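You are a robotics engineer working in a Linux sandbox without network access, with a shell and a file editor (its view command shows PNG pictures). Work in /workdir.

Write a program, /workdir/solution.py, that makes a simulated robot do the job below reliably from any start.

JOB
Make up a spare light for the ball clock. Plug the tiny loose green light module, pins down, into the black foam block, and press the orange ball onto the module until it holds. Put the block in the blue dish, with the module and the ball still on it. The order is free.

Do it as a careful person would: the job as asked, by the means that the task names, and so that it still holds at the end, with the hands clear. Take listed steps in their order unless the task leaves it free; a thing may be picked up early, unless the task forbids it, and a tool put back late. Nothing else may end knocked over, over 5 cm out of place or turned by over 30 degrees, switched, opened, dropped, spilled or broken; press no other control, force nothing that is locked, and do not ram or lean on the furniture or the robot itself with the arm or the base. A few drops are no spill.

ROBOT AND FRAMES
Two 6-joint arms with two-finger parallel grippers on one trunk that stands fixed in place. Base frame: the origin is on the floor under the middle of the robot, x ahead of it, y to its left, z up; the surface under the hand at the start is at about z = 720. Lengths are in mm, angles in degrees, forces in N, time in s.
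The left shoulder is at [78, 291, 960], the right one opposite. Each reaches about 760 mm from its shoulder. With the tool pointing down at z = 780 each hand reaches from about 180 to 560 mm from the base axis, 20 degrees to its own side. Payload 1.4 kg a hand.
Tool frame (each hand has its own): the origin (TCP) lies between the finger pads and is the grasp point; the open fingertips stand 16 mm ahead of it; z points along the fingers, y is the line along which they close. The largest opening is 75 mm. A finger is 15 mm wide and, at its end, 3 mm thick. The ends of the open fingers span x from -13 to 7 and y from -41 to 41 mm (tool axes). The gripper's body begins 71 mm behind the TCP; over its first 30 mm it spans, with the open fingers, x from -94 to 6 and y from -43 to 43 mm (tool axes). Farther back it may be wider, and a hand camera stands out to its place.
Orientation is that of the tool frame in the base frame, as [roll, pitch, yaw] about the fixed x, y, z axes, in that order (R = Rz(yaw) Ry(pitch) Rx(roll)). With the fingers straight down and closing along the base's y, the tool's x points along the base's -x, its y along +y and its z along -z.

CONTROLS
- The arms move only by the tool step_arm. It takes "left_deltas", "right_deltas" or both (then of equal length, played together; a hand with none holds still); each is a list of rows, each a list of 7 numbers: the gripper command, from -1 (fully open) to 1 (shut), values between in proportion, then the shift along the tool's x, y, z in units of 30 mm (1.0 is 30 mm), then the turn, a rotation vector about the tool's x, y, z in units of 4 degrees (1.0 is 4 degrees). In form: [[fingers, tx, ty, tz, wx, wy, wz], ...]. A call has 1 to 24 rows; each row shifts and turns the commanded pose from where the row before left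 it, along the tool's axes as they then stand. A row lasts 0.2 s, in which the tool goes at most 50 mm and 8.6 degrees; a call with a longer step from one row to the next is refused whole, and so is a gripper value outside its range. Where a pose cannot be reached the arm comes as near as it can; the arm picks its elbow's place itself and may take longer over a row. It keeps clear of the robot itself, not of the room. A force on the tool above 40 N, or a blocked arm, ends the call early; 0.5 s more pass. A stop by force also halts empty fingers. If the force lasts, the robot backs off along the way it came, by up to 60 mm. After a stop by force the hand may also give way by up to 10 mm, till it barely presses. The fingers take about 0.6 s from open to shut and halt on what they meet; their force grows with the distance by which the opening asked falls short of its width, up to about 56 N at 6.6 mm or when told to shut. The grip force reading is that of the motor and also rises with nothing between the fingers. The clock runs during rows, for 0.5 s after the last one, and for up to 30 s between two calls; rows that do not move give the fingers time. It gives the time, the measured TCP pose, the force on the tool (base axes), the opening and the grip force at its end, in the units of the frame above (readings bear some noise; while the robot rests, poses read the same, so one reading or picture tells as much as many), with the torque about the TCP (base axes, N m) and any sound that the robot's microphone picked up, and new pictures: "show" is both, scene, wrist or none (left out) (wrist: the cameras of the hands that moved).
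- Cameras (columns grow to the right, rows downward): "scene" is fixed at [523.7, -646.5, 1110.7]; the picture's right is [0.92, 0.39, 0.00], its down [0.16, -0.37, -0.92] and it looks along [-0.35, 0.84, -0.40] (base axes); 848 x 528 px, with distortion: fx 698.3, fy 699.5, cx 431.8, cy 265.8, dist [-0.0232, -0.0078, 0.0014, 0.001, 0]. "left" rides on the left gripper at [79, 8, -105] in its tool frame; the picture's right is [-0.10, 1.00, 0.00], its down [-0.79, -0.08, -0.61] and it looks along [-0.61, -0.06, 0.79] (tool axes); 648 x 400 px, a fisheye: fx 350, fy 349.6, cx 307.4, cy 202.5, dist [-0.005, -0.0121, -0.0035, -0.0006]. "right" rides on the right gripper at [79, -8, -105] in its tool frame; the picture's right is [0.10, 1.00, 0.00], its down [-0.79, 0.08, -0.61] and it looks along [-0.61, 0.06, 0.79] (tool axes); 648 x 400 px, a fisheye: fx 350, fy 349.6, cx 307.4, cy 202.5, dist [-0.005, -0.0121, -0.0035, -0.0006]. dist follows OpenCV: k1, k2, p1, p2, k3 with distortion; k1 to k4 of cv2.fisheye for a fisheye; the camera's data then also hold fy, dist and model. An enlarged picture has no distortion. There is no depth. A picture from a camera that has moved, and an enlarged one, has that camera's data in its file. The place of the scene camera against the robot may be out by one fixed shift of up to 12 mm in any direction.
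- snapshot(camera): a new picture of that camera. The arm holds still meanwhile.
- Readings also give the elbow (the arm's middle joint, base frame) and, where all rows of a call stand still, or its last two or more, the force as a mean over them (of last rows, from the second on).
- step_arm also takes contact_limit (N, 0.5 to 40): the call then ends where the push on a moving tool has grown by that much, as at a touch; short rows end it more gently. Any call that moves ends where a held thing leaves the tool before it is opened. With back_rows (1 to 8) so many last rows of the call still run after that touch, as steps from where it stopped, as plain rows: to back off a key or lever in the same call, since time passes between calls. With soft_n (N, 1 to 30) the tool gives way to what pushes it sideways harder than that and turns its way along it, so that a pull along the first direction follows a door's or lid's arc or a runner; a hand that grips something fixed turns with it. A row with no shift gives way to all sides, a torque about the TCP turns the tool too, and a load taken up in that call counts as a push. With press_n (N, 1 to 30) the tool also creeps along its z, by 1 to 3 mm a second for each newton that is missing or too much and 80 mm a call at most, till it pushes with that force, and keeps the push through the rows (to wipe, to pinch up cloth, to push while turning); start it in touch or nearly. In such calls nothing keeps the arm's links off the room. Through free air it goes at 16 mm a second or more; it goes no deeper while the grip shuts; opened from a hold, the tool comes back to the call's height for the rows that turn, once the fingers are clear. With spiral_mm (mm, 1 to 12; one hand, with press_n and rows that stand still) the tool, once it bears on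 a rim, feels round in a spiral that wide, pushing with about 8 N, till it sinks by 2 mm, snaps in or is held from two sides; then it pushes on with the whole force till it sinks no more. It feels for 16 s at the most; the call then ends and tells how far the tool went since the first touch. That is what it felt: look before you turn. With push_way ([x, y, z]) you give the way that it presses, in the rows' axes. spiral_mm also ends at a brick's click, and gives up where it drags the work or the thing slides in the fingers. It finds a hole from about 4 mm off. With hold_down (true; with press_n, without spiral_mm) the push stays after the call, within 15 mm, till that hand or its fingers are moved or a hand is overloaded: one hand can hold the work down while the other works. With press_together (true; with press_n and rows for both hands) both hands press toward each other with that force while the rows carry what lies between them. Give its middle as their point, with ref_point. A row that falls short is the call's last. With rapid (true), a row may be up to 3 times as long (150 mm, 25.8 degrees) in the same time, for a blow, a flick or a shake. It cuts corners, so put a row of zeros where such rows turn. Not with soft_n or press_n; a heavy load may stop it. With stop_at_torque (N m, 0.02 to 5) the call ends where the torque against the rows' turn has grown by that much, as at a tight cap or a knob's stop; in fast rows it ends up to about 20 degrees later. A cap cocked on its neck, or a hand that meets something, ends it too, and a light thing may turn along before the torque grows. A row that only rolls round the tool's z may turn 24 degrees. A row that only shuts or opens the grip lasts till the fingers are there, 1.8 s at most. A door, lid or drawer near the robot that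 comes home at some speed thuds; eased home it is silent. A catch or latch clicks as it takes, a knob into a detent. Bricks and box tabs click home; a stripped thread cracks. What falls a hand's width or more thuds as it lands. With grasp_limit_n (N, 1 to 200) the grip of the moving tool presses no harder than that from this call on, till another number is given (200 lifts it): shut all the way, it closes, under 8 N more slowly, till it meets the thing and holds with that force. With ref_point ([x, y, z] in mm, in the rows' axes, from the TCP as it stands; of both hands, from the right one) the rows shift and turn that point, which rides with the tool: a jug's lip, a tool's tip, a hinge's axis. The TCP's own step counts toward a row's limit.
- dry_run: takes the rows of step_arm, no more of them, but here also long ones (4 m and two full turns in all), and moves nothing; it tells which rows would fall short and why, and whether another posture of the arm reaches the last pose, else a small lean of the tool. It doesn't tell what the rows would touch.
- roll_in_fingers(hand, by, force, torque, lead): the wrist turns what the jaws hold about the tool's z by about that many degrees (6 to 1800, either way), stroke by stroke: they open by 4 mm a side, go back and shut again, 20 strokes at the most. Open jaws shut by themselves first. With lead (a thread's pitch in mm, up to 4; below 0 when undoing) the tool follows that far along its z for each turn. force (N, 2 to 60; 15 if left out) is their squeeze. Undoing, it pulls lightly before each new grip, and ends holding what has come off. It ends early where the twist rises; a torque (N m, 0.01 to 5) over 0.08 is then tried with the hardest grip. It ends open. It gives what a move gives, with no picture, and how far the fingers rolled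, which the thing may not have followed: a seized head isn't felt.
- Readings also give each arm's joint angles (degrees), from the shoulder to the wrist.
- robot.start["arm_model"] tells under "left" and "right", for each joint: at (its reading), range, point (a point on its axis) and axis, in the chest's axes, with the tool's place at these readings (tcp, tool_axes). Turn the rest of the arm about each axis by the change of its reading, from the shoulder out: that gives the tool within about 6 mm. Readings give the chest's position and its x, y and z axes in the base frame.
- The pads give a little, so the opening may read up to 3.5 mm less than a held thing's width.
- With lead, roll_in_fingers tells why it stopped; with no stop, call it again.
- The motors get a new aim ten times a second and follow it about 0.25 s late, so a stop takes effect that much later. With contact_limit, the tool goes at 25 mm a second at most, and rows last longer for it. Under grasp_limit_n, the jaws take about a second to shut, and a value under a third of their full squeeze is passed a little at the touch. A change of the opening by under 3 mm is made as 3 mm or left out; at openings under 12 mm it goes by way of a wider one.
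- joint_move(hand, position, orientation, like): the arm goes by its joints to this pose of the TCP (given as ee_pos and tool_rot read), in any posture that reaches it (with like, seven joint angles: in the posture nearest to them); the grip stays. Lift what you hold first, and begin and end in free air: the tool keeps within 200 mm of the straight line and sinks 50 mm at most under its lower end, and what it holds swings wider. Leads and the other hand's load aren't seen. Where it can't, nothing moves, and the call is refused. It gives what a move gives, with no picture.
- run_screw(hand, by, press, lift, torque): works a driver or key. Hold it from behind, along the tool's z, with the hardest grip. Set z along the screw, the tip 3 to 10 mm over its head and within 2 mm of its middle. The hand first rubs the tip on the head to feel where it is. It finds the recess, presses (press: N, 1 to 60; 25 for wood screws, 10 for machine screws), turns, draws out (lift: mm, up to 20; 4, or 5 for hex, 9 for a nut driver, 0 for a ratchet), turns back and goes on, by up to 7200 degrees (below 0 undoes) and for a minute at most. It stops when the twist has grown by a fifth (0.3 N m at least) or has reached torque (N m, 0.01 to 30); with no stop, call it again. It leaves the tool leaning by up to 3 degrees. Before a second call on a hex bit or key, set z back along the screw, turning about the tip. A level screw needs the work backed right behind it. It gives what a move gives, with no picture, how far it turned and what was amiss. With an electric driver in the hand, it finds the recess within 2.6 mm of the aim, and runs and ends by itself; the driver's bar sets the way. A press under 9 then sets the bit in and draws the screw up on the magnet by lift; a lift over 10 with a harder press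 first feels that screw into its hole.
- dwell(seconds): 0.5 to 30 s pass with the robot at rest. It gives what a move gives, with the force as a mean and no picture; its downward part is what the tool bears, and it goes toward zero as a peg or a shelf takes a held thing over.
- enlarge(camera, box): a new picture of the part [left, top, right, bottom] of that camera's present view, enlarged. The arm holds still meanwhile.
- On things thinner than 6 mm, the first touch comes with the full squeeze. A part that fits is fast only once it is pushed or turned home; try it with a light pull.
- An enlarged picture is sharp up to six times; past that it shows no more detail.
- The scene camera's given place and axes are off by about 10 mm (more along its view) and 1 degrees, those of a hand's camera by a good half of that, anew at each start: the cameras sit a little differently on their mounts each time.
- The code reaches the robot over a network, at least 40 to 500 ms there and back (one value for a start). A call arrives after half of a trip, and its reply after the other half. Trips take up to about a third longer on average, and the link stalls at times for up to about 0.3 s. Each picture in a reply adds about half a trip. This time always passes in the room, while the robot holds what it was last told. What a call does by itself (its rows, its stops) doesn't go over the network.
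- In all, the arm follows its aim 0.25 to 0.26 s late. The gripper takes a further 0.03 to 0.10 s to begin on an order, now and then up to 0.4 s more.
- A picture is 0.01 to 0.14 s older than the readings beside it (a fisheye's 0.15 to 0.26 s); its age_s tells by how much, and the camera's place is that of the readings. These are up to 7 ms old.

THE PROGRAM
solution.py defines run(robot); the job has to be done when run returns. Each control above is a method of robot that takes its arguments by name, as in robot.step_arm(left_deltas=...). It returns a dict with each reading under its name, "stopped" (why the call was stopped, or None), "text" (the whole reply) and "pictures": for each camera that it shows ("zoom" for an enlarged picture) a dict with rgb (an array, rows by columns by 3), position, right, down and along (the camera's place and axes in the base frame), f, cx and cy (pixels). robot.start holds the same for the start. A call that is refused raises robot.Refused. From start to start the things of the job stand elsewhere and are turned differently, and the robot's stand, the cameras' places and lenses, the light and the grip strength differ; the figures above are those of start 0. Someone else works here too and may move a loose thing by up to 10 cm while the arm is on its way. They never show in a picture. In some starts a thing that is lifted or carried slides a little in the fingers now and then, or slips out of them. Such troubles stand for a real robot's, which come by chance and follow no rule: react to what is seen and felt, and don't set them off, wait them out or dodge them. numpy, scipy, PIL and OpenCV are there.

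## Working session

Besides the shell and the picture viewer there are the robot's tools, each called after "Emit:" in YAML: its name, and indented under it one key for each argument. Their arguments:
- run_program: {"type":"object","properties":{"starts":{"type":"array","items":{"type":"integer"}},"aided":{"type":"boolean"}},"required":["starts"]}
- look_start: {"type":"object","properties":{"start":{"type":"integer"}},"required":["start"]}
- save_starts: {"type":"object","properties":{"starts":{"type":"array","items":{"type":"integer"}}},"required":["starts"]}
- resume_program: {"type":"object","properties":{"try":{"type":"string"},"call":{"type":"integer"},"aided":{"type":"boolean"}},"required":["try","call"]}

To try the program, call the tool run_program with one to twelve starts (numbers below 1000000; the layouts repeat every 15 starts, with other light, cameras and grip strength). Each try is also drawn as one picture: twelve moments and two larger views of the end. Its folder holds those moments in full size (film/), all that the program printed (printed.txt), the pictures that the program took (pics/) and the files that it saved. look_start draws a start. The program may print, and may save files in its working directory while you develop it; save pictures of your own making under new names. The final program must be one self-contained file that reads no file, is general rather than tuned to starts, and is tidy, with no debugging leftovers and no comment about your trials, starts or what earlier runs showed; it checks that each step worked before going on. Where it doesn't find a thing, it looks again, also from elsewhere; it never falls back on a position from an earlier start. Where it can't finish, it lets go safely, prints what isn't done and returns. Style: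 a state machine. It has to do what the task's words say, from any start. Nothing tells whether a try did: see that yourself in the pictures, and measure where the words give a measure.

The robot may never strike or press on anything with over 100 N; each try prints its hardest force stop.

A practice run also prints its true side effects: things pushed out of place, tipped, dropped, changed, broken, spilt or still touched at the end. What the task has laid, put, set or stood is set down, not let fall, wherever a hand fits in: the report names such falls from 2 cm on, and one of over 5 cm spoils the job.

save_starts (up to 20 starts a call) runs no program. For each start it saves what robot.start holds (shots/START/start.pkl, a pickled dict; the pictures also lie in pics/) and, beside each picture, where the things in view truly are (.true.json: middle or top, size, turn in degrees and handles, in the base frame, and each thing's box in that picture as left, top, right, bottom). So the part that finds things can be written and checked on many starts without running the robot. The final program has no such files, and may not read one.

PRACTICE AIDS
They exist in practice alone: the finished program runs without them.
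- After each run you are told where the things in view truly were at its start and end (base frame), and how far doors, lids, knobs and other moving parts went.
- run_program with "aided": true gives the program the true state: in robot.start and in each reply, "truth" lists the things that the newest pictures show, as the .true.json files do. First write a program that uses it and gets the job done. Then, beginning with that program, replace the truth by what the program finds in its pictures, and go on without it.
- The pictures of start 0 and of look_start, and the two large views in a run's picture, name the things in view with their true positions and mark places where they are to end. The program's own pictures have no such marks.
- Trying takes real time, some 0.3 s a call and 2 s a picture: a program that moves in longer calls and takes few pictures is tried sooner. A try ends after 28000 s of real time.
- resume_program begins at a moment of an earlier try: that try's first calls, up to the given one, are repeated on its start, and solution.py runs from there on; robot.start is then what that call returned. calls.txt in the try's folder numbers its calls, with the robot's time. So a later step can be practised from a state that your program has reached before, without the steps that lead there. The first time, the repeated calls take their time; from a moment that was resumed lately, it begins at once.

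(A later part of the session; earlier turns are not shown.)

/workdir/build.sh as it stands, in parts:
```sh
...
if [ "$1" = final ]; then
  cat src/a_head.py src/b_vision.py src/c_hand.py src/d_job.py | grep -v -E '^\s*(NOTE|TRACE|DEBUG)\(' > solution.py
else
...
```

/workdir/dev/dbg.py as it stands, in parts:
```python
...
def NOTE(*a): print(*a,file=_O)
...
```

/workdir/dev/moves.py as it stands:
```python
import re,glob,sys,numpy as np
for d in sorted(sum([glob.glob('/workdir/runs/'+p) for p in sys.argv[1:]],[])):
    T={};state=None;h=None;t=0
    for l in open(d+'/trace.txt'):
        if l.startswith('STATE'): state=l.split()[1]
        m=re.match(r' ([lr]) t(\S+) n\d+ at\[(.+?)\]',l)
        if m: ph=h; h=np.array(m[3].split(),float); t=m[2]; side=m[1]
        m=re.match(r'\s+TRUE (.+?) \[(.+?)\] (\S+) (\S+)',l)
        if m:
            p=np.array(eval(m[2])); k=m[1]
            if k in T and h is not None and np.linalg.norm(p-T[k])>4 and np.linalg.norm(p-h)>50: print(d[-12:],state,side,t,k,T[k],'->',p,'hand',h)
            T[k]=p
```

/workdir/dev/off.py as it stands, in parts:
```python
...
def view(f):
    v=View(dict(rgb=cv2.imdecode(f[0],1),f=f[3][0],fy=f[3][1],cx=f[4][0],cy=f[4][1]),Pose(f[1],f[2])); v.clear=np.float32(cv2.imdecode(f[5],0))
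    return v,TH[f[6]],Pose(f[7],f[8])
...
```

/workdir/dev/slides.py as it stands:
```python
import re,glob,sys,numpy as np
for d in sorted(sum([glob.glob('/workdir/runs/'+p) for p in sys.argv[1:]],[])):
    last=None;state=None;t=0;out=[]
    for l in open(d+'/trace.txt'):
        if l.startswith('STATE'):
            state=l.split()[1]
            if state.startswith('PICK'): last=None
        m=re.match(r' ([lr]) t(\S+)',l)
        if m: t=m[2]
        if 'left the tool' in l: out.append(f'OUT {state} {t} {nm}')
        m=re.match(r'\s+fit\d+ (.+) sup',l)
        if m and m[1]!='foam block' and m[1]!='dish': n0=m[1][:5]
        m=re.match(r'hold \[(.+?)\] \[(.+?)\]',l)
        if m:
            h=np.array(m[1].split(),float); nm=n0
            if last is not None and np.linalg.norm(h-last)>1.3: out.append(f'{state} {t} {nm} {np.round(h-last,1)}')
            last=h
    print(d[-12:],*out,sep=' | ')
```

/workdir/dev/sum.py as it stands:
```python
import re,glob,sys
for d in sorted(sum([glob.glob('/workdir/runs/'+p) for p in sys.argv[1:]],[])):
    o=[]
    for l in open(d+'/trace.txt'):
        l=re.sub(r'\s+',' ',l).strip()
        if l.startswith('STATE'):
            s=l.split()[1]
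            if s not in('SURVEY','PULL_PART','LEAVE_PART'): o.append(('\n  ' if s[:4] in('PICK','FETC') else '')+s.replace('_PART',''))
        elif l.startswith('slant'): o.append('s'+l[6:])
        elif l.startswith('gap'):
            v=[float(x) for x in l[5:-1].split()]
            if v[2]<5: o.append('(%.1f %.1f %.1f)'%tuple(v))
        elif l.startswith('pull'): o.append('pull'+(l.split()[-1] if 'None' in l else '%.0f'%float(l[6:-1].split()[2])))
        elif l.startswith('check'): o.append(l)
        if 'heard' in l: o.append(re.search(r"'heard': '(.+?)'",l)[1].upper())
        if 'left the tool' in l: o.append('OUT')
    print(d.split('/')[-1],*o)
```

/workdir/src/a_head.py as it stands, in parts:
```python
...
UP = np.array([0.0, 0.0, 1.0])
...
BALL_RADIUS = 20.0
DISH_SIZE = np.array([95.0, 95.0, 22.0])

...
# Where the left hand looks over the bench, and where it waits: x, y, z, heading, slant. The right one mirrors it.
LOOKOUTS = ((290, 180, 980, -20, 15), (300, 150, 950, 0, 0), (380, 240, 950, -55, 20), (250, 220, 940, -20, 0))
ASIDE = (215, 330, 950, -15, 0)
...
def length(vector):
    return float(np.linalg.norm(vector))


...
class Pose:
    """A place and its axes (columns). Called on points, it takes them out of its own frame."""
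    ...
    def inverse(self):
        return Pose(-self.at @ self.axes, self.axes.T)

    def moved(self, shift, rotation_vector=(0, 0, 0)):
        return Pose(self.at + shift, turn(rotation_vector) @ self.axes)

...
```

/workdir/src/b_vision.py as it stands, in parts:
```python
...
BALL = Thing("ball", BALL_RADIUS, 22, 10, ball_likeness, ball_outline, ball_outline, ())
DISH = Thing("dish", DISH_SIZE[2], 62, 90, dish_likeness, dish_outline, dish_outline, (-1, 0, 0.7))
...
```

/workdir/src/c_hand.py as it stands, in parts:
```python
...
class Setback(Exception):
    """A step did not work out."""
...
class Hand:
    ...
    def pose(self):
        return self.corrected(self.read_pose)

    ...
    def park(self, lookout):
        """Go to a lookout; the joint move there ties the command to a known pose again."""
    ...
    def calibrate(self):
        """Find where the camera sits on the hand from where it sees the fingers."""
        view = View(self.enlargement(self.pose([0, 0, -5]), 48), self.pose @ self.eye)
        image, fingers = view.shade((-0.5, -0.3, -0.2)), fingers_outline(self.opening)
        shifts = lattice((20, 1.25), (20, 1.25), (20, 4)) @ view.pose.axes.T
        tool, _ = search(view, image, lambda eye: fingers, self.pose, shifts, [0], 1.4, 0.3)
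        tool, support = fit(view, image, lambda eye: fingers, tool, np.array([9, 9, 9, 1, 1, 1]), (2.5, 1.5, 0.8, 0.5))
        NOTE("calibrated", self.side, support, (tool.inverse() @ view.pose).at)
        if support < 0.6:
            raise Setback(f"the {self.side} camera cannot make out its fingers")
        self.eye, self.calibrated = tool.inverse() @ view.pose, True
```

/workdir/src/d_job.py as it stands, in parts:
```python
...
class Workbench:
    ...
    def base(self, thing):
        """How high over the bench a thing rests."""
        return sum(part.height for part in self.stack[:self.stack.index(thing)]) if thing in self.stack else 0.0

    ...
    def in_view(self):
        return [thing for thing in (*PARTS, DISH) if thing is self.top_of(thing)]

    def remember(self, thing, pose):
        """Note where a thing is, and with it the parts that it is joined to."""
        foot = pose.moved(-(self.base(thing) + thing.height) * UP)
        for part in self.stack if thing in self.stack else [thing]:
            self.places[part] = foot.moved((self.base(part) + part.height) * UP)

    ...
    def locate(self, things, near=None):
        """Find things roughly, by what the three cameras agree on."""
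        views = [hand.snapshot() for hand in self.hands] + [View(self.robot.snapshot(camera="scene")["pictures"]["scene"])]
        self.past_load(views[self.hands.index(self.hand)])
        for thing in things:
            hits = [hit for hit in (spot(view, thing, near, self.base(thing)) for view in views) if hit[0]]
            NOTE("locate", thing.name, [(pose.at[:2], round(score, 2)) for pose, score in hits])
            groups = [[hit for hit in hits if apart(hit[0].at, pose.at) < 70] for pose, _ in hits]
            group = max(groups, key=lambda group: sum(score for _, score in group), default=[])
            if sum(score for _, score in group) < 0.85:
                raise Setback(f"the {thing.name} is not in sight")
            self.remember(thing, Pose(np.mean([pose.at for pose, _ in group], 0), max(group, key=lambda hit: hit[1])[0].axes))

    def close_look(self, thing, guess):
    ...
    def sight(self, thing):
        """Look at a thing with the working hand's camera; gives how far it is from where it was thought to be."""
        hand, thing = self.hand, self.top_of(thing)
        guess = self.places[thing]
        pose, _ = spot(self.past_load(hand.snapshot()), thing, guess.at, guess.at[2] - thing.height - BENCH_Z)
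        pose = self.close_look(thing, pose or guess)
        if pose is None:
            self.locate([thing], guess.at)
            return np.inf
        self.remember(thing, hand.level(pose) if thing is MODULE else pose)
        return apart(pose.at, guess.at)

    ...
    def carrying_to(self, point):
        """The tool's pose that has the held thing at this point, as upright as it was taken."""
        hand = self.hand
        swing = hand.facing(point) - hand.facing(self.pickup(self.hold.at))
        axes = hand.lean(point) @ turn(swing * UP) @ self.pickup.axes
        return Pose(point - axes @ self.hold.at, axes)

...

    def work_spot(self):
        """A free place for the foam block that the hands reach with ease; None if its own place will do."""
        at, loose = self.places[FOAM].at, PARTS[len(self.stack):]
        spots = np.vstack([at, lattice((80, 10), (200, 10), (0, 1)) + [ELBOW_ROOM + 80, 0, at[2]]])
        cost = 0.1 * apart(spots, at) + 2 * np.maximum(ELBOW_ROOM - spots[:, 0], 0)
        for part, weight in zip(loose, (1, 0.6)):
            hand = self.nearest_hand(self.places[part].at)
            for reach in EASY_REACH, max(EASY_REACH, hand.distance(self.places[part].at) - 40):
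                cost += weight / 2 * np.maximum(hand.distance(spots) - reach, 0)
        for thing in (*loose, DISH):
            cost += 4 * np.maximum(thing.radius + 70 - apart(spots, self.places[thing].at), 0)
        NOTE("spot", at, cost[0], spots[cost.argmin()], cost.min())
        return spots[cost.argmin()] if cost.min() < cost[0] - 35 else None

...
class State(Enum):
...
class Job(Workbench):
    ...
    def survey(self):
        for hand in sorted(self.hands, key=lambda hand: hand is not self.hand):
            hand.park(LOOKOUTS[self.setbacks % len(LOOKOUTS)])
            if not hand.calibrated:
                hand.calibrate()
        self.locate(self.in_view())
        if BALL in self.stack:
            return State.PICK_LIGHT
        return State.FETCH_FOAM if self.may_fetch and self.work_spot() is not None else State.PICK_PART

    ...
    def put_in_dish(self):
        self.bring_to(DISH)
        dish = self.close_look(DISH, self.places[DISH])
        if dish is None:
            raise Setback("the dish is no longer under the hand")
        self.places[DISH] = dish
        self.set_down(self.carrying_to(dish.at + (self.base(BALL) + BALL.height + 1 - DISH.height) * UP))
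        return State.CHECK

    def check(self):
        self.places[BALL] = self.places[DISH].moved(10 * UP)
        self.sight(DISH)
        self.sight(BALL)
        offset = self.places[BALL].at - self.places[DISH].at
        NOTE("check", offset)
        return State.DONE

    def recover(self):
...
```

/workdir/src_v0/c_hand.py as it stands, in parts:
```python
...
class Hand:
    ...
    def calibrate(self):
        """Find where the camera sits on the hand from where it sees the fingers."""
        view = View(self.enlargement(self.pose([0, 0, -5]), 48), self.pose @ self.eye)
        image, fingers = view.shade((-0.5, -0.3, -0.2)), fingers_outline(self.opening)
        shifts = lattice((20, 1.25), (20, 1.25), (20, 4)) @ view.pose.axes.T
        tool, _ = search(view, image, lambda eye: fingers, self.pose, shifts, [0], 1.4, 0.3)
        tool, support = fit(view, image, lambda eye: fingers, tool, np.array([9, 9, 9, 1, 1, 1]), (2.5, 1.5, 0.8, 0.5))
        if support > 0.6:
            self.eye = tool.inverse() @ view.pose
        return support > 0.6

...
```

```bash
cd /workdir && cat > dev/sub.py <<'E'
def sub(path,old,new):
    s=open(path).read(); assert s.count(old)==1,(path,old,s.count(old)); open(path,'w').write(s.replace(old,new))
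a,b,c,d='src/a_head.py','src/b_vision.py','src/c_hand.py','src/d_job.py'
E
python - <<'E'
exec(open('dev/sub.py').read())
sub(a,'LOOKOUTS = ((290, 180, 980, -20, 15), (300, 150, 950, 0, 0), (380, 240, 950, -55, 20), (250, 220, 940, -20, 0))',
      'LOOKOUTS = ((290, 180, 980, -20, 15), (380, 240, 950, -55, 20), (300, 150, 950, 0, 5), (250, 220, 940, -30, 0))')
sub(d,'''        """Find things roughly, by what the three cameras agree on."""
''','''        """Find things roughly, by what the three cameras agree on; gives those that are not in sight."""
''')
sub(d,'''        for thing in things:
            hits''','''        missing = []
        for thing in things:
            hits''')
sub(d,'''                raise Setback(f"the {thing.name} is not in sight")
            self.remember(thing, Pose(np.mean([pose.at for pose, _ in group], 0), max(group, key=lambda hit: hit[1])[0].axes))
''','''                missing.append(thing)
            else:
                clearest, _ = max(group, key=lambda hit: hit[1])
                self.remember(thing, Pose(np.mean([pose.at for pose, _ in group], 0), clearest.axes))
        return missing
''')
sub(d,'''            self.locate([thing], guess.at)
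            return np.inf
''','''            if self.locate([thing], guess.at):
                raise Setback(f"the {thing.name} is no longer in sight")
            return np.inf
''')
sub(d,'''        for hand in sorted(self.hands, key=lambda hand: hand is not self.hand):
            hand.park(LOOKOUTS[self.setbacks % len(LOOKOUTS)])
            if not hand.calibrated:
                hand.calibrate()
        self.locate(self.in_view())
        if BALL''','''        missing = self.in_view()
        for lookout in np.roll(LOOKOUTS, -(self.setbacks // 2), axis=0):
            for hand in sorted(self.hands, key=lambda hand: hand is not self.hand):
                hand.park(lookout)
                if not hand.calibrated:
                    hand.calibrate()
            missing = self.locate(missing)
            if not missing and all(hand.calibrated for hand in self.hands):
                break
        if missing:
            raise Setback(f"the {missing[0].name} is nowhere in sight")
        if BALL''')
sub(c,'''        if support < 0.6:
            raise Setback(f"the {self.side} camera cannot make out its fingers")
        self.eye, self.calibrated = tool.inverse() @ view.pose, True
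''','''        if support > 0.6:
            self.eye, self.calibrated = tool.inverse() @ view.pose, True
''')
sub(d,'''        self.places[BALL] = self.places[DISH].moved(10 * UP)
        self.sight(DISH)
        self.sight(BALL)
        offset = self.places[BALL].at - self.places[DISH].at
        NOTE("check", offset)
        return State.DONE
''','''        """The ball's place tells whether it still sits on the other parts, and they on the dish's floor."""
        self.remember(BALL, Pose(self.ball_in_dish()))
        for thing in DISH, BALL:
            if self.sight(thing) > 100:
                raise Setback(f"the {thing.name} cannot be made out")
        offset = self.places[BALL].at - self.ball_in_dish()
        NOTE("check", offset)
        if offset[2] < -6:
            self.stack.pop()
            raise Setback("the ball has come off")
        if length(offset[:2]) > 28 or offset[2] > 9:
            raise Setback("the block does not lie flat in the dish")
        self.hand.park(LOOKOUTS[0])
        return State.DONE
''')
sub(d,'''self.carrying_to(dish.at + (self.base(BALL) + BALL.height + 1 - DISH.height) * UP))''','''self.carrying_to(self.ball_in_dish()))''')
sub(d,'''    def work_spot(self):''','''    def ball_in_dish(self):
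        """Where the ball's middle is when the finished light stands in the dish."""
        return self.places[DISH].at + (DISH_FLOOR + self.base(BALL) + BALL.height - DISH.height) * UP

    def work_spot(self):''')
sub(a,'DISH_SIZE = np.array([95.0, 95.0, 22.0])','DISH_SIZE, DISH_FLOOR = np.array([95.0, 95.0, 22.0]), 2.0')
E
./build.sh
```

```text
1084 solution.py
```

Emit:
run_program:
  starts: [5,6,11,13,14,16,18,19,20,21,22,23]
  aided: true

```text
start 5: the program ran to its end; ended at 286 s after 306 calls; force stops 0; side effects: none; picture: runs/038_start5/film.png
truly, at the start (base frame, mm): black foam block middle [508.0, 105.0, 724.0], turned 102.0 degrees; light module from the foam block middle [395.0, 76.0, 724.0], turned -48.0 degrees; blue dish middle [457.0, -146.0, 731.0], turned 121.0 degrees; alkaline cell middle [568.0, 440.0, 729.0], turned -90.0 degrees; sponge middle [600.0, 555.0, 736.0]; alkaline cell middle [588.0, 440.0, 729.0], turned -90.0 degrees; red flat cell tub middle [580.0, 655.0, 745.0], turned -90.0 degrees; small cell tray middle [600.0, 440.0, 726.0], turned -90.0 degrees; rechargeable cell middle [608.0, 440.0, 729.0], turned -90.0 degrees; rechargeable cell middle [628.0, 440.0, 729.0], turned -90.0 degrees; cell tester middle [615.0, 310.0, 733.0], turned -90.0 degrees; tester contact slider middle [597.0, 278.0, 745.0], slid to -0.0 (shut 0.0, open 12.0); ping pong ball middle [580.0, -40.0, 740.0], turned -90.0 degrees
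truly, at the end (base frame, mm): black foam block middle [460.0, -148.0, 726.0], turned 52.0 degrees; light module from the foam block middle [460.0, -148.0, 734.0], turned -128.0 degrees; blue dish middle [457.0, -146.0, 731.0], turned 121.0 degrees; ping pong ball middle [460.0, -148.0, 753.0], turned -95.0 degrees; alkaline cell middle [568.0, 440.0, 729.0], turned -90.0 degrees; tester contact slider middle [597.0, 278.0, 745.0], slid to -0.0 (shut 0.0, open 12.0); alkaline cell middle [588.0, 440.0, 729.0], turned -90.0 degrees
truly, parts that move: tester contact slider slides from 0 (shut) to 12 (open) mm: -0 at the start, -0 to -0 on the way, -0 at the end; black binding post turns from 0 (shut) to 270 (open) degrees: -0 at the start, -0 to -0 on the way, -0 at the end
The spare light stands in the dish.

start 6: the program ran to its end; ended at 333 s after 309 calls; force stops 0; side effects: none; picture: runs/038_start6/film.png
truly, at the start (base frame, mm): black foam block middle [473.0, 29.0, 724.0], turned -87.0 degrees; light module from the foam block middle [364.0, 250.0, 724.0], turned -90.0 degrees; blue dish middle [326.0, -244.0, 731.0], turned -180.0 degrees; ping pong ball middle [530.0, -40.0, 740.0], turned -90.0 degrees; green carrier board middle [595.0, -355.0, 757.0], turned -86.0 degrees; tester contact slider middle [547.0, 278.0, 745.0], slid to -0.0 (shut 0.0, open 12.0); sleeve offcut middle [672.0, -240.0, 757.0], turned -98.0 degrees; offcut tin middle [685.0, -245.0, 761.0], turned -84.0 degrees; sleeve offcut middle [685.0, -245.0, 757.0], turned -84.0 degrees; cell tester middle [565.0, 310.0, 733.0], turned -90.0 degrees; soldering iron middle [690.0, -465.0, 787.0], turned 0.0 degrees; brass wool pot middle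 [715.0, -385.0, 763.0], turned -90.0 degrees; alkaline cell middle [518.0, 440.0, 729.0], turned -90.0 degrees
truly, at the end (base frame, mm): black foam block middle [326.0, -244.0, 726.0], turned -135.0 degrees; light module from the foam block middle [326.0, -244.0, 734.0], turned -135.0 degrees; blue dish middle [326.0, -244.0, 731.0], turned -180.0 degrees; ping pong ball middle [326.0, -244.0, 753.0], turned -108.0 degrees; alkaline cell middle [518.0, 440.0, 729.0], turned -90.0 degrees; tester contact slider middle [547.0, 278.0, 745.0], slid to -0.0 (shut 0.0, open 12.0); alkaline cell middle [538.0, 440.0, 729.0], turned -90.0 degrees; green carrier board middle [595.0, -355.0, 757.0], turned -86.0 degrees; cell tester middle [565.0, 310.0, 733.0], turned -90.0 degrees; small cell tray middle [550.0, 440.0, 726.0], turned -90.0 degrees; rechargeable cell middle [558.0, 440.0, 729.0], turned -90.0 degrees; rechargeable cell middle [578.0, 440.0, 729.0], turned -90.0 degrees; sleeve offcut middle [672.0, -240.0, 757.0], turned -98.0 degrees
truly, parts that move: tester contact slider slides from 0 (shut) to 12 (open) mm: -0 at the start, -0 to -0 on the way, -0 at the end
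The spare light stands in the dish.

start 11: the program ran to its end; ended at 470 s after 393 calls; force stops 0; side effects: none; picture: runs/038_start11/film.png
truly, at the start (base frame, mm): black foam block middle [436.0, 113.0, 724.0], turned 2.0 degrees; light module from the foam block middle [337.0, 232.0, 724.0], turned -139.0 degrees; blue dish middle [374.0, -150.0, 731.0], turned 38.0 degrees; ping pong ball middle [480.0, 10.0, 740.0], turned -90.0 degrees; tester contact slider middle [497.0, 329.0, 745.0], slid to -0.0 (shut 0.0, open 12.0); cell tester middle [515.0, 360.0, 733.0], turned -90.0 degrees; green carrier board middle [545.0, -305.0, 757.0], turned -86.0 degrees; alkaline cell middle [468.0, 490.0, 729.0], turned -90.0 degrees; sleeve offcut middle [622.0, -190.0, 757.0], turned -98.0 degrees; alkaline cell middle [488.0, 490.0, 729.0], turned -90.0 degrees
truly, at the end (base frame, mm): black foam block middle [379.0, -149.0, 726.0], turned -29.0 degrees; light module from the foam block middle [379.0, -149.0, 734.0], turned 151.0 degrees; blue dish middle [374.0, -150.0, 731.0], turned 38.0 degrees; ping pong ball middle [379.0, -149.0, 753.0], turned -115.0 degrees; tester contact slider middle [497.0, 329.0, 745.0], slid to -0.0 (shut 0.0, open 12.0); green carrier board middle [545.0, -305.0, 757.0], turned -86.0 degrees; alkaline cell middle [468.0, 490.0, 729.0], turned -90.0 degrees; cell tester middle [515.0, 360.0, 733.0], turned -90.0 degrees; alkaline cell middle [488.0, 490.0, 729.0], turned -90.0 degrees; small cell tray middle [500.0, 490.0, 726.0], turned -90.0 degrees; bare copper lead middle [605.0, -280.0, 754.0], turned -70.0 degrees; sleeve offcut middle [622.0, -190.0, 757.0], turned -98.0 degrees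; rechargeable cell middle [508.0, 490.0, 729.0], turned -90.0 degrees; offcut tin middle [635.0, -195.0, 761.0], turned -84.0 degrees; sleeve offcut middle [635.0, -195.0, 757.0], turned -84.0 degrees; rechargeable cell middle [528.0, 490.0, 729.0], turned -90.0 degrees
truly, parts that move: tester contact slider slides from 0 (shut) to 12 (open) mm: -0 at the start, -0 to -0 on the way, -0 at the end; top right parts cabinet drawer slides from 0 (shut) to 125 (open) mm: 0 at the start, 0 to 0 on the way, 0 at the end; second right parts cabinet drawer slides from 0 (shut) to 125 (open) mm: 0 at the start, 0 to 0 on the way, 0 at the end
BRING_PART: stopped in row 9 (left hand): the held thing left the tool; the commanded pose is now the measured one
BRING_PART: stopped in row 6 (left hand): the held thing left the tool; the commanded pose is now the measured one
The spare light stands in the dish.

start 13: the program ran to its end; ended at 269 s after 311 calls; force stops 0; side effects: none; picture: runs/038_start13/film.png
truly, at the start (base frame, mm): black foam block middle [449.0, -76.0, 724.0], turned 8.0 degrees; light module from the foam block middle [291.0, 83.0, 724.0], turned 115.0 degrees; blue dish middle [378.0, -211.0, 731.0], turned 33.0 degrees; ping pong ball middle [530.0, -40.0, 740.0], turned -90.0 degrees; tester contact slider middle [547.0, 278.0, 745.0], slid to -0.0 (shut 0.0, open 12.0); green carrier board middle [595.0, -355.0, 757.0], turned -86.0 degrees
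truly, at the end (base frame, mm): black foam block middle [380.0, -211.0, 726.0], turned 2.0 degrees; light module from the foam block middle [380.0, -211.0, 734.0], turned -178.0 degrees; blue dish middle [378.0, -211.0, 731.0], turned 33.0 degrees; ping pong ball middle [380.0, -211.0, 753.0], turned -103.0 degrees; alkaline cell middle [518.0, 440.0, 729.0], turned -90.0 degrees; tester contact slider middle [547.0, 278.0, 745.0], slid to -0.0 (shut 0.0, open 12.0); alkaline cell middle [538.0, 440.0, 729.0], turned -90.0 degrees; green carrier board middle [595.0, -355.0, 757.0], turned -86.0 degrees; cell tester middle [565.0, 310.0, 733.0], turned -90.0 degrees; small cell tray middle [550.0, 440.0, 726.0], turned -90.0 degrees; rechargeable cell middle [558.0, 440.0, 729.0], turned -90.0 degrees; rechargeable cell middle [578.0, 440.0, 729.0], turned -90.0 degrees
truly, parts that move: tester contact slider slides from 0 (shut) to 12 (open) mm: -0 at the start, -0 to -0 on the way, -0 at the end
The spare light stands in the dish.

start 14: the program ran to its end; ended at 403 s after 352 calls; force stops 0; side effects: none; picture: runs/038_start14/film.png
truly, at the start (base frame, mm): black foam block middle [494.0, 175.0, 724.0], turned 75.0 degrees; light module from the foam block middle [367.0, 92.0, 724.0], turned -17.0 degrees; blue dish middle [332.0, -145.0, 731.0], turned -64.0 degrees; ping pong ball middle [580.0, 10.0, 740.0], turned -90.0 degrees; tester contact slider middle [597.0, 328.0, 745.0], slid to -0.0 (shut 0.0, open 12.0); green carrier board middle [645.0, -305.0, 757.0], turned -86.0 degrees; cell tester middle [615.0, 360.0, 733.0], turned -90.0 degrees; offcut tin middle [735.0, -195.0, 761.0], turned -84.0 degrees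; alkaline cell middle [568.0, 490.0, 729.0], turned -90.0 degrees; alkaline cell middle [588.0, 490.0, 729.0], turned -90.0 degrees; small cell tray middle [600.0, 490.0, 726.0], turned -90.0 degrees; rechargeable cell middle [608.0, 490.0, 729.0], turned -90.0 degrees; rechargeable cell middle [628.0, 490.0, 729.0], turned -90.0 degrees
truly, at the end (base frame, mm): black foam block middle [335.0, -142.0, 726.0], turned 34.0 degrees; light module from the foam block middle [335.0, -142.0, 734.0], turned 34.0 degrees; blue dish middle [332.0, -145.0, 731.0], turned -64.0 degrees; ping pong ball middle [335.0, -142.0, 753.0], turned -120.0 degrees; green carrier board middle [645.0, -305.0, 757.0], turned -86.0 degrees; tester contact slider middle [597.0, 328.0, 745.0], slid to -0.0 (shut 0.0, open 12.0); alkaline cell middle [568.0, 490.0, 729.0], turned -90.0 degrees
truly, parts that move: tester contact slider slides from 0 (shut) to 12 (open) mm: -0 at the start, -0 to -0 on the way, -0 at the end
PRESS_PART: the ball has shifted in the fingers
CHECK: the dish cannot be made out
The spare light stands in the dish.

start 16: the program ran to its end; ended at 211 s after 281 calls; force stops 0; side effects: none; picture: runs/038_start16/film.png
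truly, at the start (base frame, mm): black foam block middle [475.0, 58.0, 724.0], turned -63.0 degrees; light module from the foam block middle [339.0, 164.0, 724.0], turned 78.0 degrees; blue dish middle [329.0, -182.0, 731.0], turned -127.0 degrees; ping pong ball middle [530.0, -40.0, 740.0], turned -90.0 degrees; tester contact slider middle [547.0, 278.0, 745.0], slid to -0.0 (shut 0.0, open 12.0); green carrier board middle [595.0, -355.0, 757.0], turned -86.0 degrees; cell tester middle [565.0, 310.0, 733.0], turned -90.0 degrees; offcut tin middle [685.0, -245.0, 761.0], turned -84.0 degrees; alkaline cell middle [518.0, 440.0, 729.0], turned -90.0 degrees; alkaline cell middle [538.0, 440.0, 729.0], turned -90.0 degrees; small cell tray middle [550.0, 440.0, 726.0], turned -90.0 degrees; rechargeable cell middle [558.0, 440.0, 729.0], turned -90.0 degrees; rechargeable cell middle [578.0, 440.0, 729.0], turned -90.0 degrees; brass wool pot middle [715.0, -385.0, 763.0], turned -90.0 degrees; soldering iron middle [690.0, -465.0, 787.0], turned 0.0 degrees
truly, at the end (base frame, mm): black foam block middle [334.0, -182.0, 726.0], turned -102.0 degrees; light module from the foam block middle [334.0, -182.0, 734.0], turned 78.0 degrees; blue dish middle [329.0, -182.0, 731.0], turned -127.0 degrees; ping pong ball middle [334.0, -182.0, 753.0], turned -96.0 degrees; alkaline cell middle [518.0, 440.0, 729.0], turned -90.0 degrees; tester contact slider middle [547.0, 278.0, 745.0], slid to -0.0 (shut 0.0, open 12.0); alkaline cell middle [538.0, 440.0, 729.0], turned -90.0 degrees; cell tester middle [565.0, 310.0, 733.0], turned -90.0 degrees; green carrier board middle [595.0, -355.0, 757.0], turned -86.0 degrees; small cell tray middle [550.0, 440.0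, 726.0], turned -90.0 degrees; rechargeable cell middle [558.0, 440.0, 729.0], turned -90.0 degrees; rechargeable cell middle [578.0, 440.0, 729.0], turned -90.0 degrees
truly, parts that move: tester contact slider slides from 0 (shut) to 12 (open) mm: -0 at the start, -0 to -0 on the way, -0 at the end
The spare light stands in the dish.

start 18: the program ran to its end; ended at 227 s after 271 calls; force stops 0; side effects: none; picture: runs/038_start18/film.png
truly, at the start (base frame, mm): black foam block middle [461.0, -111.0, 724.0], turned -136.0 degrees; light module from the foam block middle [327.0, 45.0, 724.0], turned 171.0 degrees; blue dish middle [245.0, -114.0, 731.0], turned -172.0 degrees; ping pong ball middle [530.0, -90.0, 740.0], turned -90.0 degrees; green carrier board middle [595.0, -405.0, 757.0], turned -86.0 degrees; offcut tin middle [685.0, -295.0, 761.0], turned -84.0 degrees; tester contact slider middle [547.0, 228.0, 745.0], slid to -0.0 (shut 0.0, open 12.0)
truly, at the end (base frame, mm): black foam block middle [245.0, -115.0, 726.0], turned -116.0 degrees; light module from the foam block middle [245.0, -115.0, 734.0], turned -116.0 degrees; blue dish middle [245.0, -114.0, 731.0], turned -172.0 degrees; ping pong ball middle [245.0, -115.0, 753.0], turned -69.0 degrees; alkaline cell middle [518.0, 390.0, 729.0], turned -90.0 degrees; alkaline cell middle [538.0, 390.0, 729.0], turned -90.0 degrees; tester contact slider middle [547.0, 228.0, 745.0], slid to -0.0 (shut 0.0, open 12.0); small cell tray middle [550.0, 390.0, 726.0], turned -90.0 degrees; rechargeable cell middle [558.0, 390.0, 729.0], turned -90.0 degrees; cell tester middle [565.0, 260.0, 733.0], turned -90.0 degrees; rechargeable cell middle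 [578.0, 390.0, 729.0], turned -90.0 degrees; sponge middle [550.0, 505.0, 736.0]; green carrier board middle [595.0, -405.0, 757.0], turned -86.0 degrees
truly, parts that move: tester contact slider slides from 0 (shut) to 12 (open) mm: -0 at the start, -0 to -0 on the way, -0 at the end
The spare light stands in the dish.

start 19: the program ran to its end; ended at 245 s after 278 calls; force stops 0; side effects: none; picture: runs/038_start19/film.png
truly, at the start (base frame, mm): black foam block middle [473.0, 59.0, 724.0], turned 124.0 degrees; light module from the foam block middle [363.0, 260.0, 724.0], turned 121.0 degrees; blue dish middle [320.0, -106.0, 731.0], turned -98.0 degrees; ping pong ball middle [480.0, -40.0, 740.0], turned -90.0 degrees; tester contact slider middle [497.0, 278.0, 745.0], slid to -0.0 (shut 0.0, open 12.0); cell tester middle [515.0, 310.0, 733.0], turned -90.0 degrees; alkaline cell middle [468.0, 440.0, 729.0], turned -90.0 degrees; alkaline cell middle [488.0, 440.0, 729.0], turned -90.0 degrees; rechargeable cell middle [508.0, 440.0, 729.0], turned -90.0 degrees; small cell tray middle [500.0, 440.0, 726.0], turned -90.0 degrees; rechargeable cell middle [528.0, 440.0, 729.0], turned -90.0 degrees; green carrier board middle [545.0, -355.0, 757.0], turned -86.0 degrees; offcut tin middle [635.0, -245.0, 761.0], turned -84.0 degrees; sponge middle [500.0, 555.0, 736.0]
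truly, at the end (base frame, mm): black foam block middle [321.0, -105.0, 726.0], turned 99.0 degrees; light module from the foam block middle [321.0, -105.0, 734.0], turned 99.0 degrees; blue dish middle [320.0, -106.0, 731.0], turned -98.0 degrees; ping pong ball middle [321.0, -105.0, 753.0], turned -85.0 degrees; tester contact slider middle [497.0, 278.0, 745.0], slid to -0.0 (shut 0.0, open 12.0); alkaline cell middle [468.0, 440.0, 729.0], turned -90.0 degrees; alkaline cell middle [488.0, 440.0, 729.0], turned -90.0 degrees; cell tester middle [515.0, 310.0, 733.0], turned -90.0 degrees; small cell tray middle [500.0, 440.0, 726.0], turned -90.0 degrees; rechargeable cell middle [508.0, 440.0, 729.0], turned -90.0 degrees; green carrier board middle [545.0, -355.0, 757.0], turned -86.0 degrees; rechargeable cell middle [528.0, 440.0, 729.0], turned -90.0 degrees; offcut tin middle [635.0, -245.0, 761.0], turned -84.0 degrees; sponge middle [500.0, 555.0, 736.0]
truly, parts that move: tester contact slider slides from 0 (shut) to 12 (open) mm: -0 at the start, -0 to -0 on the way, -0 at the end; third right parts cabinet drawer slides from 0 (shut) to 125 (open) mm: 0 at the start, 0 to 0 on the way, 0 at the end; second right parts cabinet drawer slides from 0 (shut) to 125 (open) mm: 0 at the start, 0 to 0 on the way, 0 at the end; bottom right parts cabinet drawer slides from 0 (shut) to 125 (open) mm: 0 at the start, 0 to 0 on the way, 0 at the end
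The spare light stands in the dish.

start 20: the program ran to its end; ended at 292 s after 299 calls; force stops 0; side effects: none; picture: runs/038_start20/film.png
truly, at the start (base frame, mm): black foam block middle [508.0, 105.0, 724.0], turned 102.0 degrees; light module from the foam block middle [395.0, 76.0, 724.0], turned -48.0 degrees; blue dish middle [457.0, -146.0, 731.0], turned 121.0 degrees; ping pong ball middle [580.0, -40.0, 740.0], turned -90.0 degrees; green carrier board middle [645.0, -355.0, 757.0], turned -86.0 degrees; alkaline cell middle [568.0, 440.0, 729.0], turned -90.0 degrees; offcut tin middle [735.0, -245.0, 761.0], turned -84.0 degrees; alkaline cell middle [588.0, 440.0, 729.0], turned -90.0 degrees; small cell tray middle [600.0, 440.0, 726.0], turned -90.0 degrees; rechargeable cell middle [608.0, 440.0, 729.0], turned -90.0 degrees; sponge middle [600.0, 555.0, 736.0]
truly, at the end (base frame, mm): black foam block middle [460.0, -147.0, 726.0], turned 51.0 degrees; light module from the foam block middle [460.0, -147.0, 734.0], turned -129.0 degrees; blue dish middle [457.0, -146.0, 731.0], turned 121.0 degrees; ping pong ball middle [460.0, -147.0, 753.0], turned -95.0 degrees; alkaline cell middle [568.0, 440.0, 729.0], turned -90.0 degrees; tester contact slider middle [597.0, 278.0, 745.0], slid to -0.0 (shut 0.0, open 12.0); alkaline cell middle [588.0, 440.0, 729.0], turned -90.0 degrees
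truly, parts that move: tester contact slider slides from 0 (shut) to 12 (open) mm: -0 at the start, -0 to -0 on the way, -0 at the end
The spare light stands in the dish.

start 21: the program ran to its end; ended at 244 s after 284 calls; force stops 0; side effects: none; picture: runs/038_start21/film.png
truly, at the start (base frame, mm): black foam block middle [473.0, 29.0, 724.0], turned -87.0 degrees; light module from the foam block middle [364.0, 250.0, 724.0], turned -90.0 degrees; blue dish middle [326.0, -244.0, 731.0], turned -180.0 degrees; ping pong ball middle [530.0, -40.0, 740.0], turned -90.0 degrees; tester contact slider middle [547.0, 279.0, 745.0], slid to -0.0 (shut 0.0, open 12.0); cell tester middle [565.0, 310.0, 733.0], turned -90.0 degrees; green carrier board middle [595.0, -355.0, 757.0], turned -86.0 degrees; sleeve offcut middle [672.0, -240.0, 757.0], turned -98.0 degrees; alkaline cell middle [518.0, 440.0, 729.0], turned -90.0 degrees; offcut tin middle [685.0, -245.0, 761.0], turned -84.0 degrees
truly, at the end (base frame, mm): black foam block middle [327.0, -244.0, 726.0], turned -134.0 degrees; light module from the foam block middle [327.0, -244.0, 734.0], turned -134.0 degrees; blue dish middle [326.0, -244.0, 731.0], turned -180.0 degrees; ping pong ball middle [327.0, -244.0, 753.0], turned -107.0 degrees; alkaline cell middle [518.0, 440.0, 729.0], turned -90.0 degrees; tester contact slider middle [547.0, 279.0, 745.0], slid to -0.0 (shut 0.0, open 12.0); alkaline cell middle [538.0, 440.0, 729.0], turned -90.0 degrees; green carrier board middle [595.0, -355.0, 757.0], turned -86.0 degrees; cell tester middle [565.0, 310.0, 733.0], turned -90.0 degrees; small cell tray middle [550.0, 440.0, 726.0], turned -90.0 degrees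; rechargeable cell middle [558.0, 440.0, 729.0], turned -90.0 degrees; rechargeable cell middle [578.0, 440.0, 729.0], turned -90.0 degrees; sleeve offcut middle [672.0, -240.0, 757.0], turned -98.0 degrees
truly, parts that move: tester contact slider slides from 0 (shut) to 12 (open) mm: -0 at the start, -0 to -0 on the way, -0 at the end
The spare light stands in the dish.

start 22: the program ran to its end; ended at 288 s after 366 calls; force stops 0; side effects: none; picture: runs/038_start22/film.png
truly, at the start (base frame, mm): black foam block middle [410.0, -49.0, 724.0], turned 162.0 degrees; light module from the foam block middle [316.0, 189.0, 724.0], turned -94.0 degrees; blue dish middle [284.0, -76.0, 731.0], turned -145.0 degrees; ping pong ball middle [480.0, -40.0, 740.0], turned -90.0 degrees; sleeve offcut middle [622.0, -240.0, 757.0], turned -98.0 degrees; green carrier board middle [545.0, -355.0, 757.0], turned -86.0 degrees; offcut tin middle [635.0, -245.0, 761.0], turned -84.0 degrees; sleeve offcut middle [635.0, -245.0, 757.0], turned -84.0 degrees; bare copper lead middle [605.0, -330.0, 754.0], turned -70.0 degrees; tester contact slider middle [497.0, 278.0, 745.0], slid to -0.0 (shut 0.0, open 12.0); white jumper wire middle [705.0, -13.0, 756.0]; blue jumper wire middle [702.0, -9.0, 753.0]; yellow jumper wire middle [701.0, -6.0, 749.0]; cell tester middle [515.0, 310.0, 733.0], turned -90.0 degrees; teal jumper wire middle [714.0, -3.0, 755.0]; red timekeeper module middle [732.0, -72.0, 734.0], turned -104.0 degrees
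truly, at the end (base frame, mm): black foam block middle [288.0, -77.0, 726.0], turned 168.0 degrees; light module from the foam block middle [288.0, -77.0, 734.0], turned -11.0 degrees; blue dish middle [284.0, -76.0, 731.0], turned -145.0 degrees; ping pong ball middle [288.0, -77.0, 753.0], turned -77.0 degrees; tester contact slider middle [497.0, 278.0, 745.0], slid to -0.0 (shut 0.0, open 12.0); alkaline cell middle [468.0, 440.0, 729.0], turned -90.0 degrees; alkaline cell middle [488.0, 440.0, 729.0], turned -90.0 degrees; cell tester middle [515.0, 310.0, 733.0], turned -90.0 degrees; green carrier board middle [545.0, -355.0, 757.0], turned -86.0 degrees; small cell tray middle [500.0, 440.0, 726.0], turned -90.0 degrees; rechargeable cell middle [508.0, 440.0, 729.0], turned -90.0 degrees; rechargeable cell middle [528.0, 440.0, 729.0], turned -90.0 degrees; sleeve offcut middle [622.0, -240.0, 757.0], turned -98.0 degrees; bare copper lead middle [605.0, -330.0, 754.0], turned -70.0 degrees; offcut tin middle [635.0, -245.0, 761.0], turned -84.0 degrees; sleeve offcut middle [635.0, -245.0, 757.0], turned -84.0 degrees
truly, parts that move: tester contact slider slides from 0 (shut) to 12 (open) mm: -0 at the start, -0 to -0 on the way, -0 at the end
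BRING_PART: stopped in row 7 (left hand): the held thing left the tool; the commanded pose is now the measured one
The spare light stands in the dish.

start 23: the program ran to its end; ended at 234 s after 299 calls; force stops 0; side effects: none; picture: runs/038_start23/film.png
truly, at the start (base frame, mm): black foam block middle [455.0, 63.0, 724.0], turned -36.0 degrees; light module from the foam block middle [388.0, 216.0, 724.0], turned -98.0 degrees; blue dish middle [429.0, -92.0, 731.0], turned -97.0 degrees; ping pong ball middle [530.0, 10.0, 740.0], turned -90.0 degrees; tester contact slider middle [547.0, 329.0, 745.0], slid to -0.0 (shut 0.0, open 12.0); cell tester middle [565.0, 360.0, 733.0], turned -90.0 degrees; green carrier board middle [595.0, -305.0, 757.0], turned -86.0 degrees; offcut tin middle [685.0, -195.0, 761.0], turned -84.0 degrees; alkaline cell middle [518.0, 490.0, 729.0], turned -90.0 degrees; alkaline cell middle [538.0, 490.0, 729.0], turned -90.0 degrees; small cell tray middle [550.0, 490.0, 726.0], turned -90.0 degrees; rechargeable cell middle [558.0, 490.0, 729.0], turned -90.0 degrees
truly, at the end (base frame, mm): black foam block middle [436.0, -86.0, 726.0], turned -54.0 degrees; light module from the foam block middle [436.0, -86.0, 734.0], turned -54.0 degrees; blue dish middle [429.0, -92.0, 731.0], turned -97.0 degrees; ping pong ball middle [436.0, -86.0, 753.0], turned -108.0 degrees; tester contact slider middle [547.0, 329.0, 745.0], slid to -0.0 (shut 0.0, open 12.0); green carrier board middle [595.0, -305.0, 757.0], turned -86.0 degrees; alkaline cell middle [518.0, 490.0, 729.0], turned -90.0 degrees; cell tester middle [565.0, 360.0, 733.0], turned -90.0 degrees; alkaline cell middle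 [538.0, 490.0, 729.0], turned -90.0 degrees; small cell tray middle [550.0, 490.0, 726.0], turned -90.0 degrees; rechargeable cell middle [558.0, 490.0, 729.0], turned -90.0 degrees; offcut tin middle [685.0, -195.0, 761.0], turned -84.0 degrees
truly, parts that move: tester contact slider slides from 0 (shut) to 12 (open) mm: -0 at the start, -0 to -0 on the way, -0 at the end
The spare light stands in the dish.
```

```bash
cd /workdir; cp src/* src_v1/; python dev/sum.py '038_*'; python dev/slides.py '03[78]_*' | grep '|'; python dev/moves.py '03[78]_*' | grep -v LEAVE; grep -H -E 'sup 0\.[0-6]' runs/03[78]_*/trace.txt | cut -c6-110
```

```text
038_start11 
  PICK s0 BRING OUT RECOVER PUT_BACK 
  PICK s0 BRING OUT RECOVER PUT_BACK 
  FETCH_FOAM s0 
  PICK s0 BRING PRESS (-3.3 -1.3 0.3) pull15 PRESS (-3.0 -0.5 0.3) pull16 PRESS (-2.8 -0.3 0.3) pull17 PRESS SNAP (-0.3 0.5 0.3) pull0 
  PICK s10 BRING PRESS (-2.0 0.6 1.7) SNAP (-0.7 1.6 -0.9) pull-2 
  PICK_LIGHT s20 PUT_IN_DISH CHECK check [ 1.5 -1.5 2.1]
038_start13 
  FETCH_FOAM s0 s10 
  PICK s0 BRING PRESS SNAP (-0.8 0.8 0.3) pull-0 
  PICK s20 BRING PRESS (-1.3 0.0 1.5) SNAP (-0.4 -0.2 -0.3) pull0 
  PICK_LIGHT s0 PUT_IN_DISH CHECK check [ 0. -0.5 1.4]
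038_start14 
  FETCH_FOAM s5 
  PICK s0 BRING PRESS SNAP (-1.6 0.9 -0.6) pull-0 
  PICK s30 BRING PRESS (-0.3 0.4 1.7) SNAP RECOVER pull0 
  PICK_LIGHT s10 PUT_IN_DISH CHECK RECOVER PUT_BACK 
  PICK_LIGHT s0 PUT_IN_DISH CHECK check [1.4 2. 1.1]
038_start16 
  FETCH_FOAM s5 
  PICK s0 BRING PRESS SNAP (-0.5 -0.1 0.6) pull1 
  PICK s20 BRING PRESS (-0.7 -0.2 1.7) SNAP (0.3 0.2 -0.5) pull0 
  PICK_LIGHT s0 PUT_IN_DISH CHECK check [ 2.4 -0.4 4.2]
038_start18 
  FETCH_FOAM s0 
  PICK s0 BRING PRESS SNAP (-1.8 0.4 -0.1) pull-0 
  PICK s15 BRING PRESS (-1.7 0.3 1.6) SNAP (-0.5 0.2 -0.3) pull0 
  PICK_LIGHT s0 PUT_IN_DISH CHECK check [-1.5 -0.8 2.3]
038_start19 
  FETCH_FOAM s5 
  PICK s0 s0 BRING PRESS SNAP (-1.9 0.5 -0.2) pull0 
  PICK s5 BRING PRESS (-1.1 0.0 1.7) SNAP (-0.5 0.1 -0.0) pull1 
  PICK_LIGHT s0 PUT_IN_DISH CHECK check [-0.1 -0.5 4.6]
038_start20 
  FETCH_FOAM s10 
  PICK s0 BRING PRESS SNAP (-0.9 -0.3 0.9) pull1 
  PICK s30 BRING PRESS (-3.0 0.4 3.9) pull17 PRESS (-0.5 -0.1 1.3) SNAP (-1.8 0.0 0.1) pull-0 
  PICK_LIGHT s0 PUT_IN_DISH CHECK check [ 1. -1.2 1.3]
038_start21 
  FETCH_FOAM s5 
  PICK s0 BRING PRESS SNAP (-0.5 0.0 -0.1) pull0 
  PICK s25 BRING PRESS (-0.7 0.1 1.2) SNAP (0.1 0.0 -0.4) pull-0 
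  PICK_LIGHT s0 PUT_IN_DISH CHECK check [-1. 0.2 1.3]
038_start22 
  FETCH_FOAM s0 
  PICK s0 BRING OUT RECOVER PUT_BACK 
  FETCH_FOAM s0 
  PICK s0 BRING PRESS SNAP (-0.2 0.2 1.0) pull1 
  PICK s10 BRING PRESS (-1.1 0.2 2.1) SNAP (-0.5 -0.1 0.1) pull-5 
  PICK_LIGHT s0 PUT_IN_DISH CHECK check [ 1.6 -1.7 3.9]
038_start23 
  FETCH_FOAM s5 
  PICK s0 BRING PRESS SNAP (-0.7 -1.1 -0.2) pull-0 
  PICK s25 BRING PRESS (-1.4 -0.8 1.6) SNAP (-0.2 -0.0 -0.1) pull0 
  PICK_LIGHT s20 PUT_IN_DISH CHECK check [3.7 1. 4.1]
038_start5 
  FETCH_FOAM s10 
  PICK s0 s0 BRING PRESS SNAP (0.0 -0.1 -0.3) pull-0 
  PICK s30 BRING PRESS (-2.7 -0.2 3.9) pull15 PRESS (-0.5 -0.1 1.3) SNAP (-0.0 0.1 -0.3) pull-0 
  PICK_LIGHT s0 PUT_IN_DISH CHECK check [ 0.2 -1.6 3.9]
038_start6 
  FETCH_FOAM s5 
  PICK s0 BRING PRESS (-1.9 1.5 0.3) pull15 PRESS (-0.2 0.1 0.3) SNAP pull-0 
  PICK s25 BRING PRESS (-0.6 0.2 1.1) SNAP (-0.0 0.2 -0.4) pull-0 
  PICK_LIGHT s0 PUT_IN_DISH CHECK check [-2. -0.2 1.5]
s/037_start1 | BRING_PART 75.9 light [0.  0.  2.4] | PULL_PART 91.3 light [-0.2  0.1 -1.5]
/037_start10 | OUT BRING_PART 74.8 light | BRING_PART 227.1 ball [4.5 0.1 8.2]
/038_start11 | OUT BRING_PART 46.7 light | OUT BRING_PART 110.5 light
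/038_start14 | BRING_PART 118.4 light [0.1 0.  1.5]
/038_start19 | BRING_PART 104.1 light [0.2 0.  1.6]
/038_start20 | PRESS_PART 217.8 ball [ 1.5 -0.  -1.3] | PULL_PART 221.4 ball [-1.4  0.   1.2]
/038_start22 | OUT BRING_PART 69.5 light
/038_start23 | PRESS_PART 159.2 ball [-1.1 -0.1  2.2] | PRESS_PART 161.7 ball [ 1.2  0.1 -2.3]
/038_start13 FETCH_FOAM r 18.9 black foam b [449. -76. 724.] -> [450. -14. 724.] hand [450.  -64.6 789.6]
/038_start13 FETCH_FOAM r 22.8 black foam b [450. -14. 724.] -> [450.  15. 724.] hand [449.3 -64.5 805.6]
/038_start19 PICK_PART l 63.7 light module [363. 260. 724.] -> [301. 269. 724.] hand [364.6 254.6 781.8]
/038_start23 PUT_IN_DISH r 213.9 black foam b [419.  74. 724.] -> [418.  73. 757.] hand [411.8  92.9 802.6]
s/038_start5 PICK_PART l 72.6 light module [395.  76. 724.] -> [366. 132. 724.] hand [394.6  69.4 786.8]
s/038_start5 PICK_PART l 76.7 light module [366. 132. 724.] -> [359. 146. 724.] hand [393.9  69.8 800. ]
037_start10/trace.txt:   fit46 foam block sup 0.64 at [420.4 199.  753. ] yaw 127.1 tilt 0.2
037_start3/trace.txt:   fit45 foam block sup 0.66 at [357.5 -56.2 741.2] yaw 55.8 tilt 0.1
038_start13/trace.txt:   fit2 foam block sup 0.27 at [453.5   6.5 734.4] yaw 24.9 tilt 0.8
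038_start14/trace.txt:   fit30 ball sup 0.58 at [456.5 187.6 757.4] yaw 167.1 tilt 150.9
038_start14/trace.txt:   fit32 foam block sup 0.61 at [471.6 185.8 753.9] yaw 78.2 tilt 0.2
038_start14/trace.txt:   fit40 dish sup 0.20 at [ 322.  -162.   757.8] yaw 42.7 tilt 1.7
038_start18/trace.txt:   fit33 foam block sup 0.67 at [359.1 -51.8 743. ] yaw 56.8 tilt 0.0
038_start20/trace.txt:   fit39 foam block sup 0.51 at [347.7   1.6 739.5] yaw 74.4 tilt 0.1
038_start21/trace.txt:   fit33 foam block sup 0.52 at [363.7  -2.2 749.9] yaw 81.3 tilt 0.0
038_start22/trace.txt:   fit40 foam block sup 0.62 at [305.8  67.7 749. ] yaw -5.2 tilt 0.1
038_start23/trace.txt:   fit26 ball sup 0.68 at [417.5  66.1 761.2] yaw 146.6 tilt 155.7
038_start5/trace.txt:   fit5 light module sup 0.00 at [398.1  63.8 718.8] yaw 124.5 tilt 0.0
038_start5/trace.txt:   fit41 foam block sup 0.59 at [350.5   8.8 739.6] yaw 75.8 tilt 0.1
```

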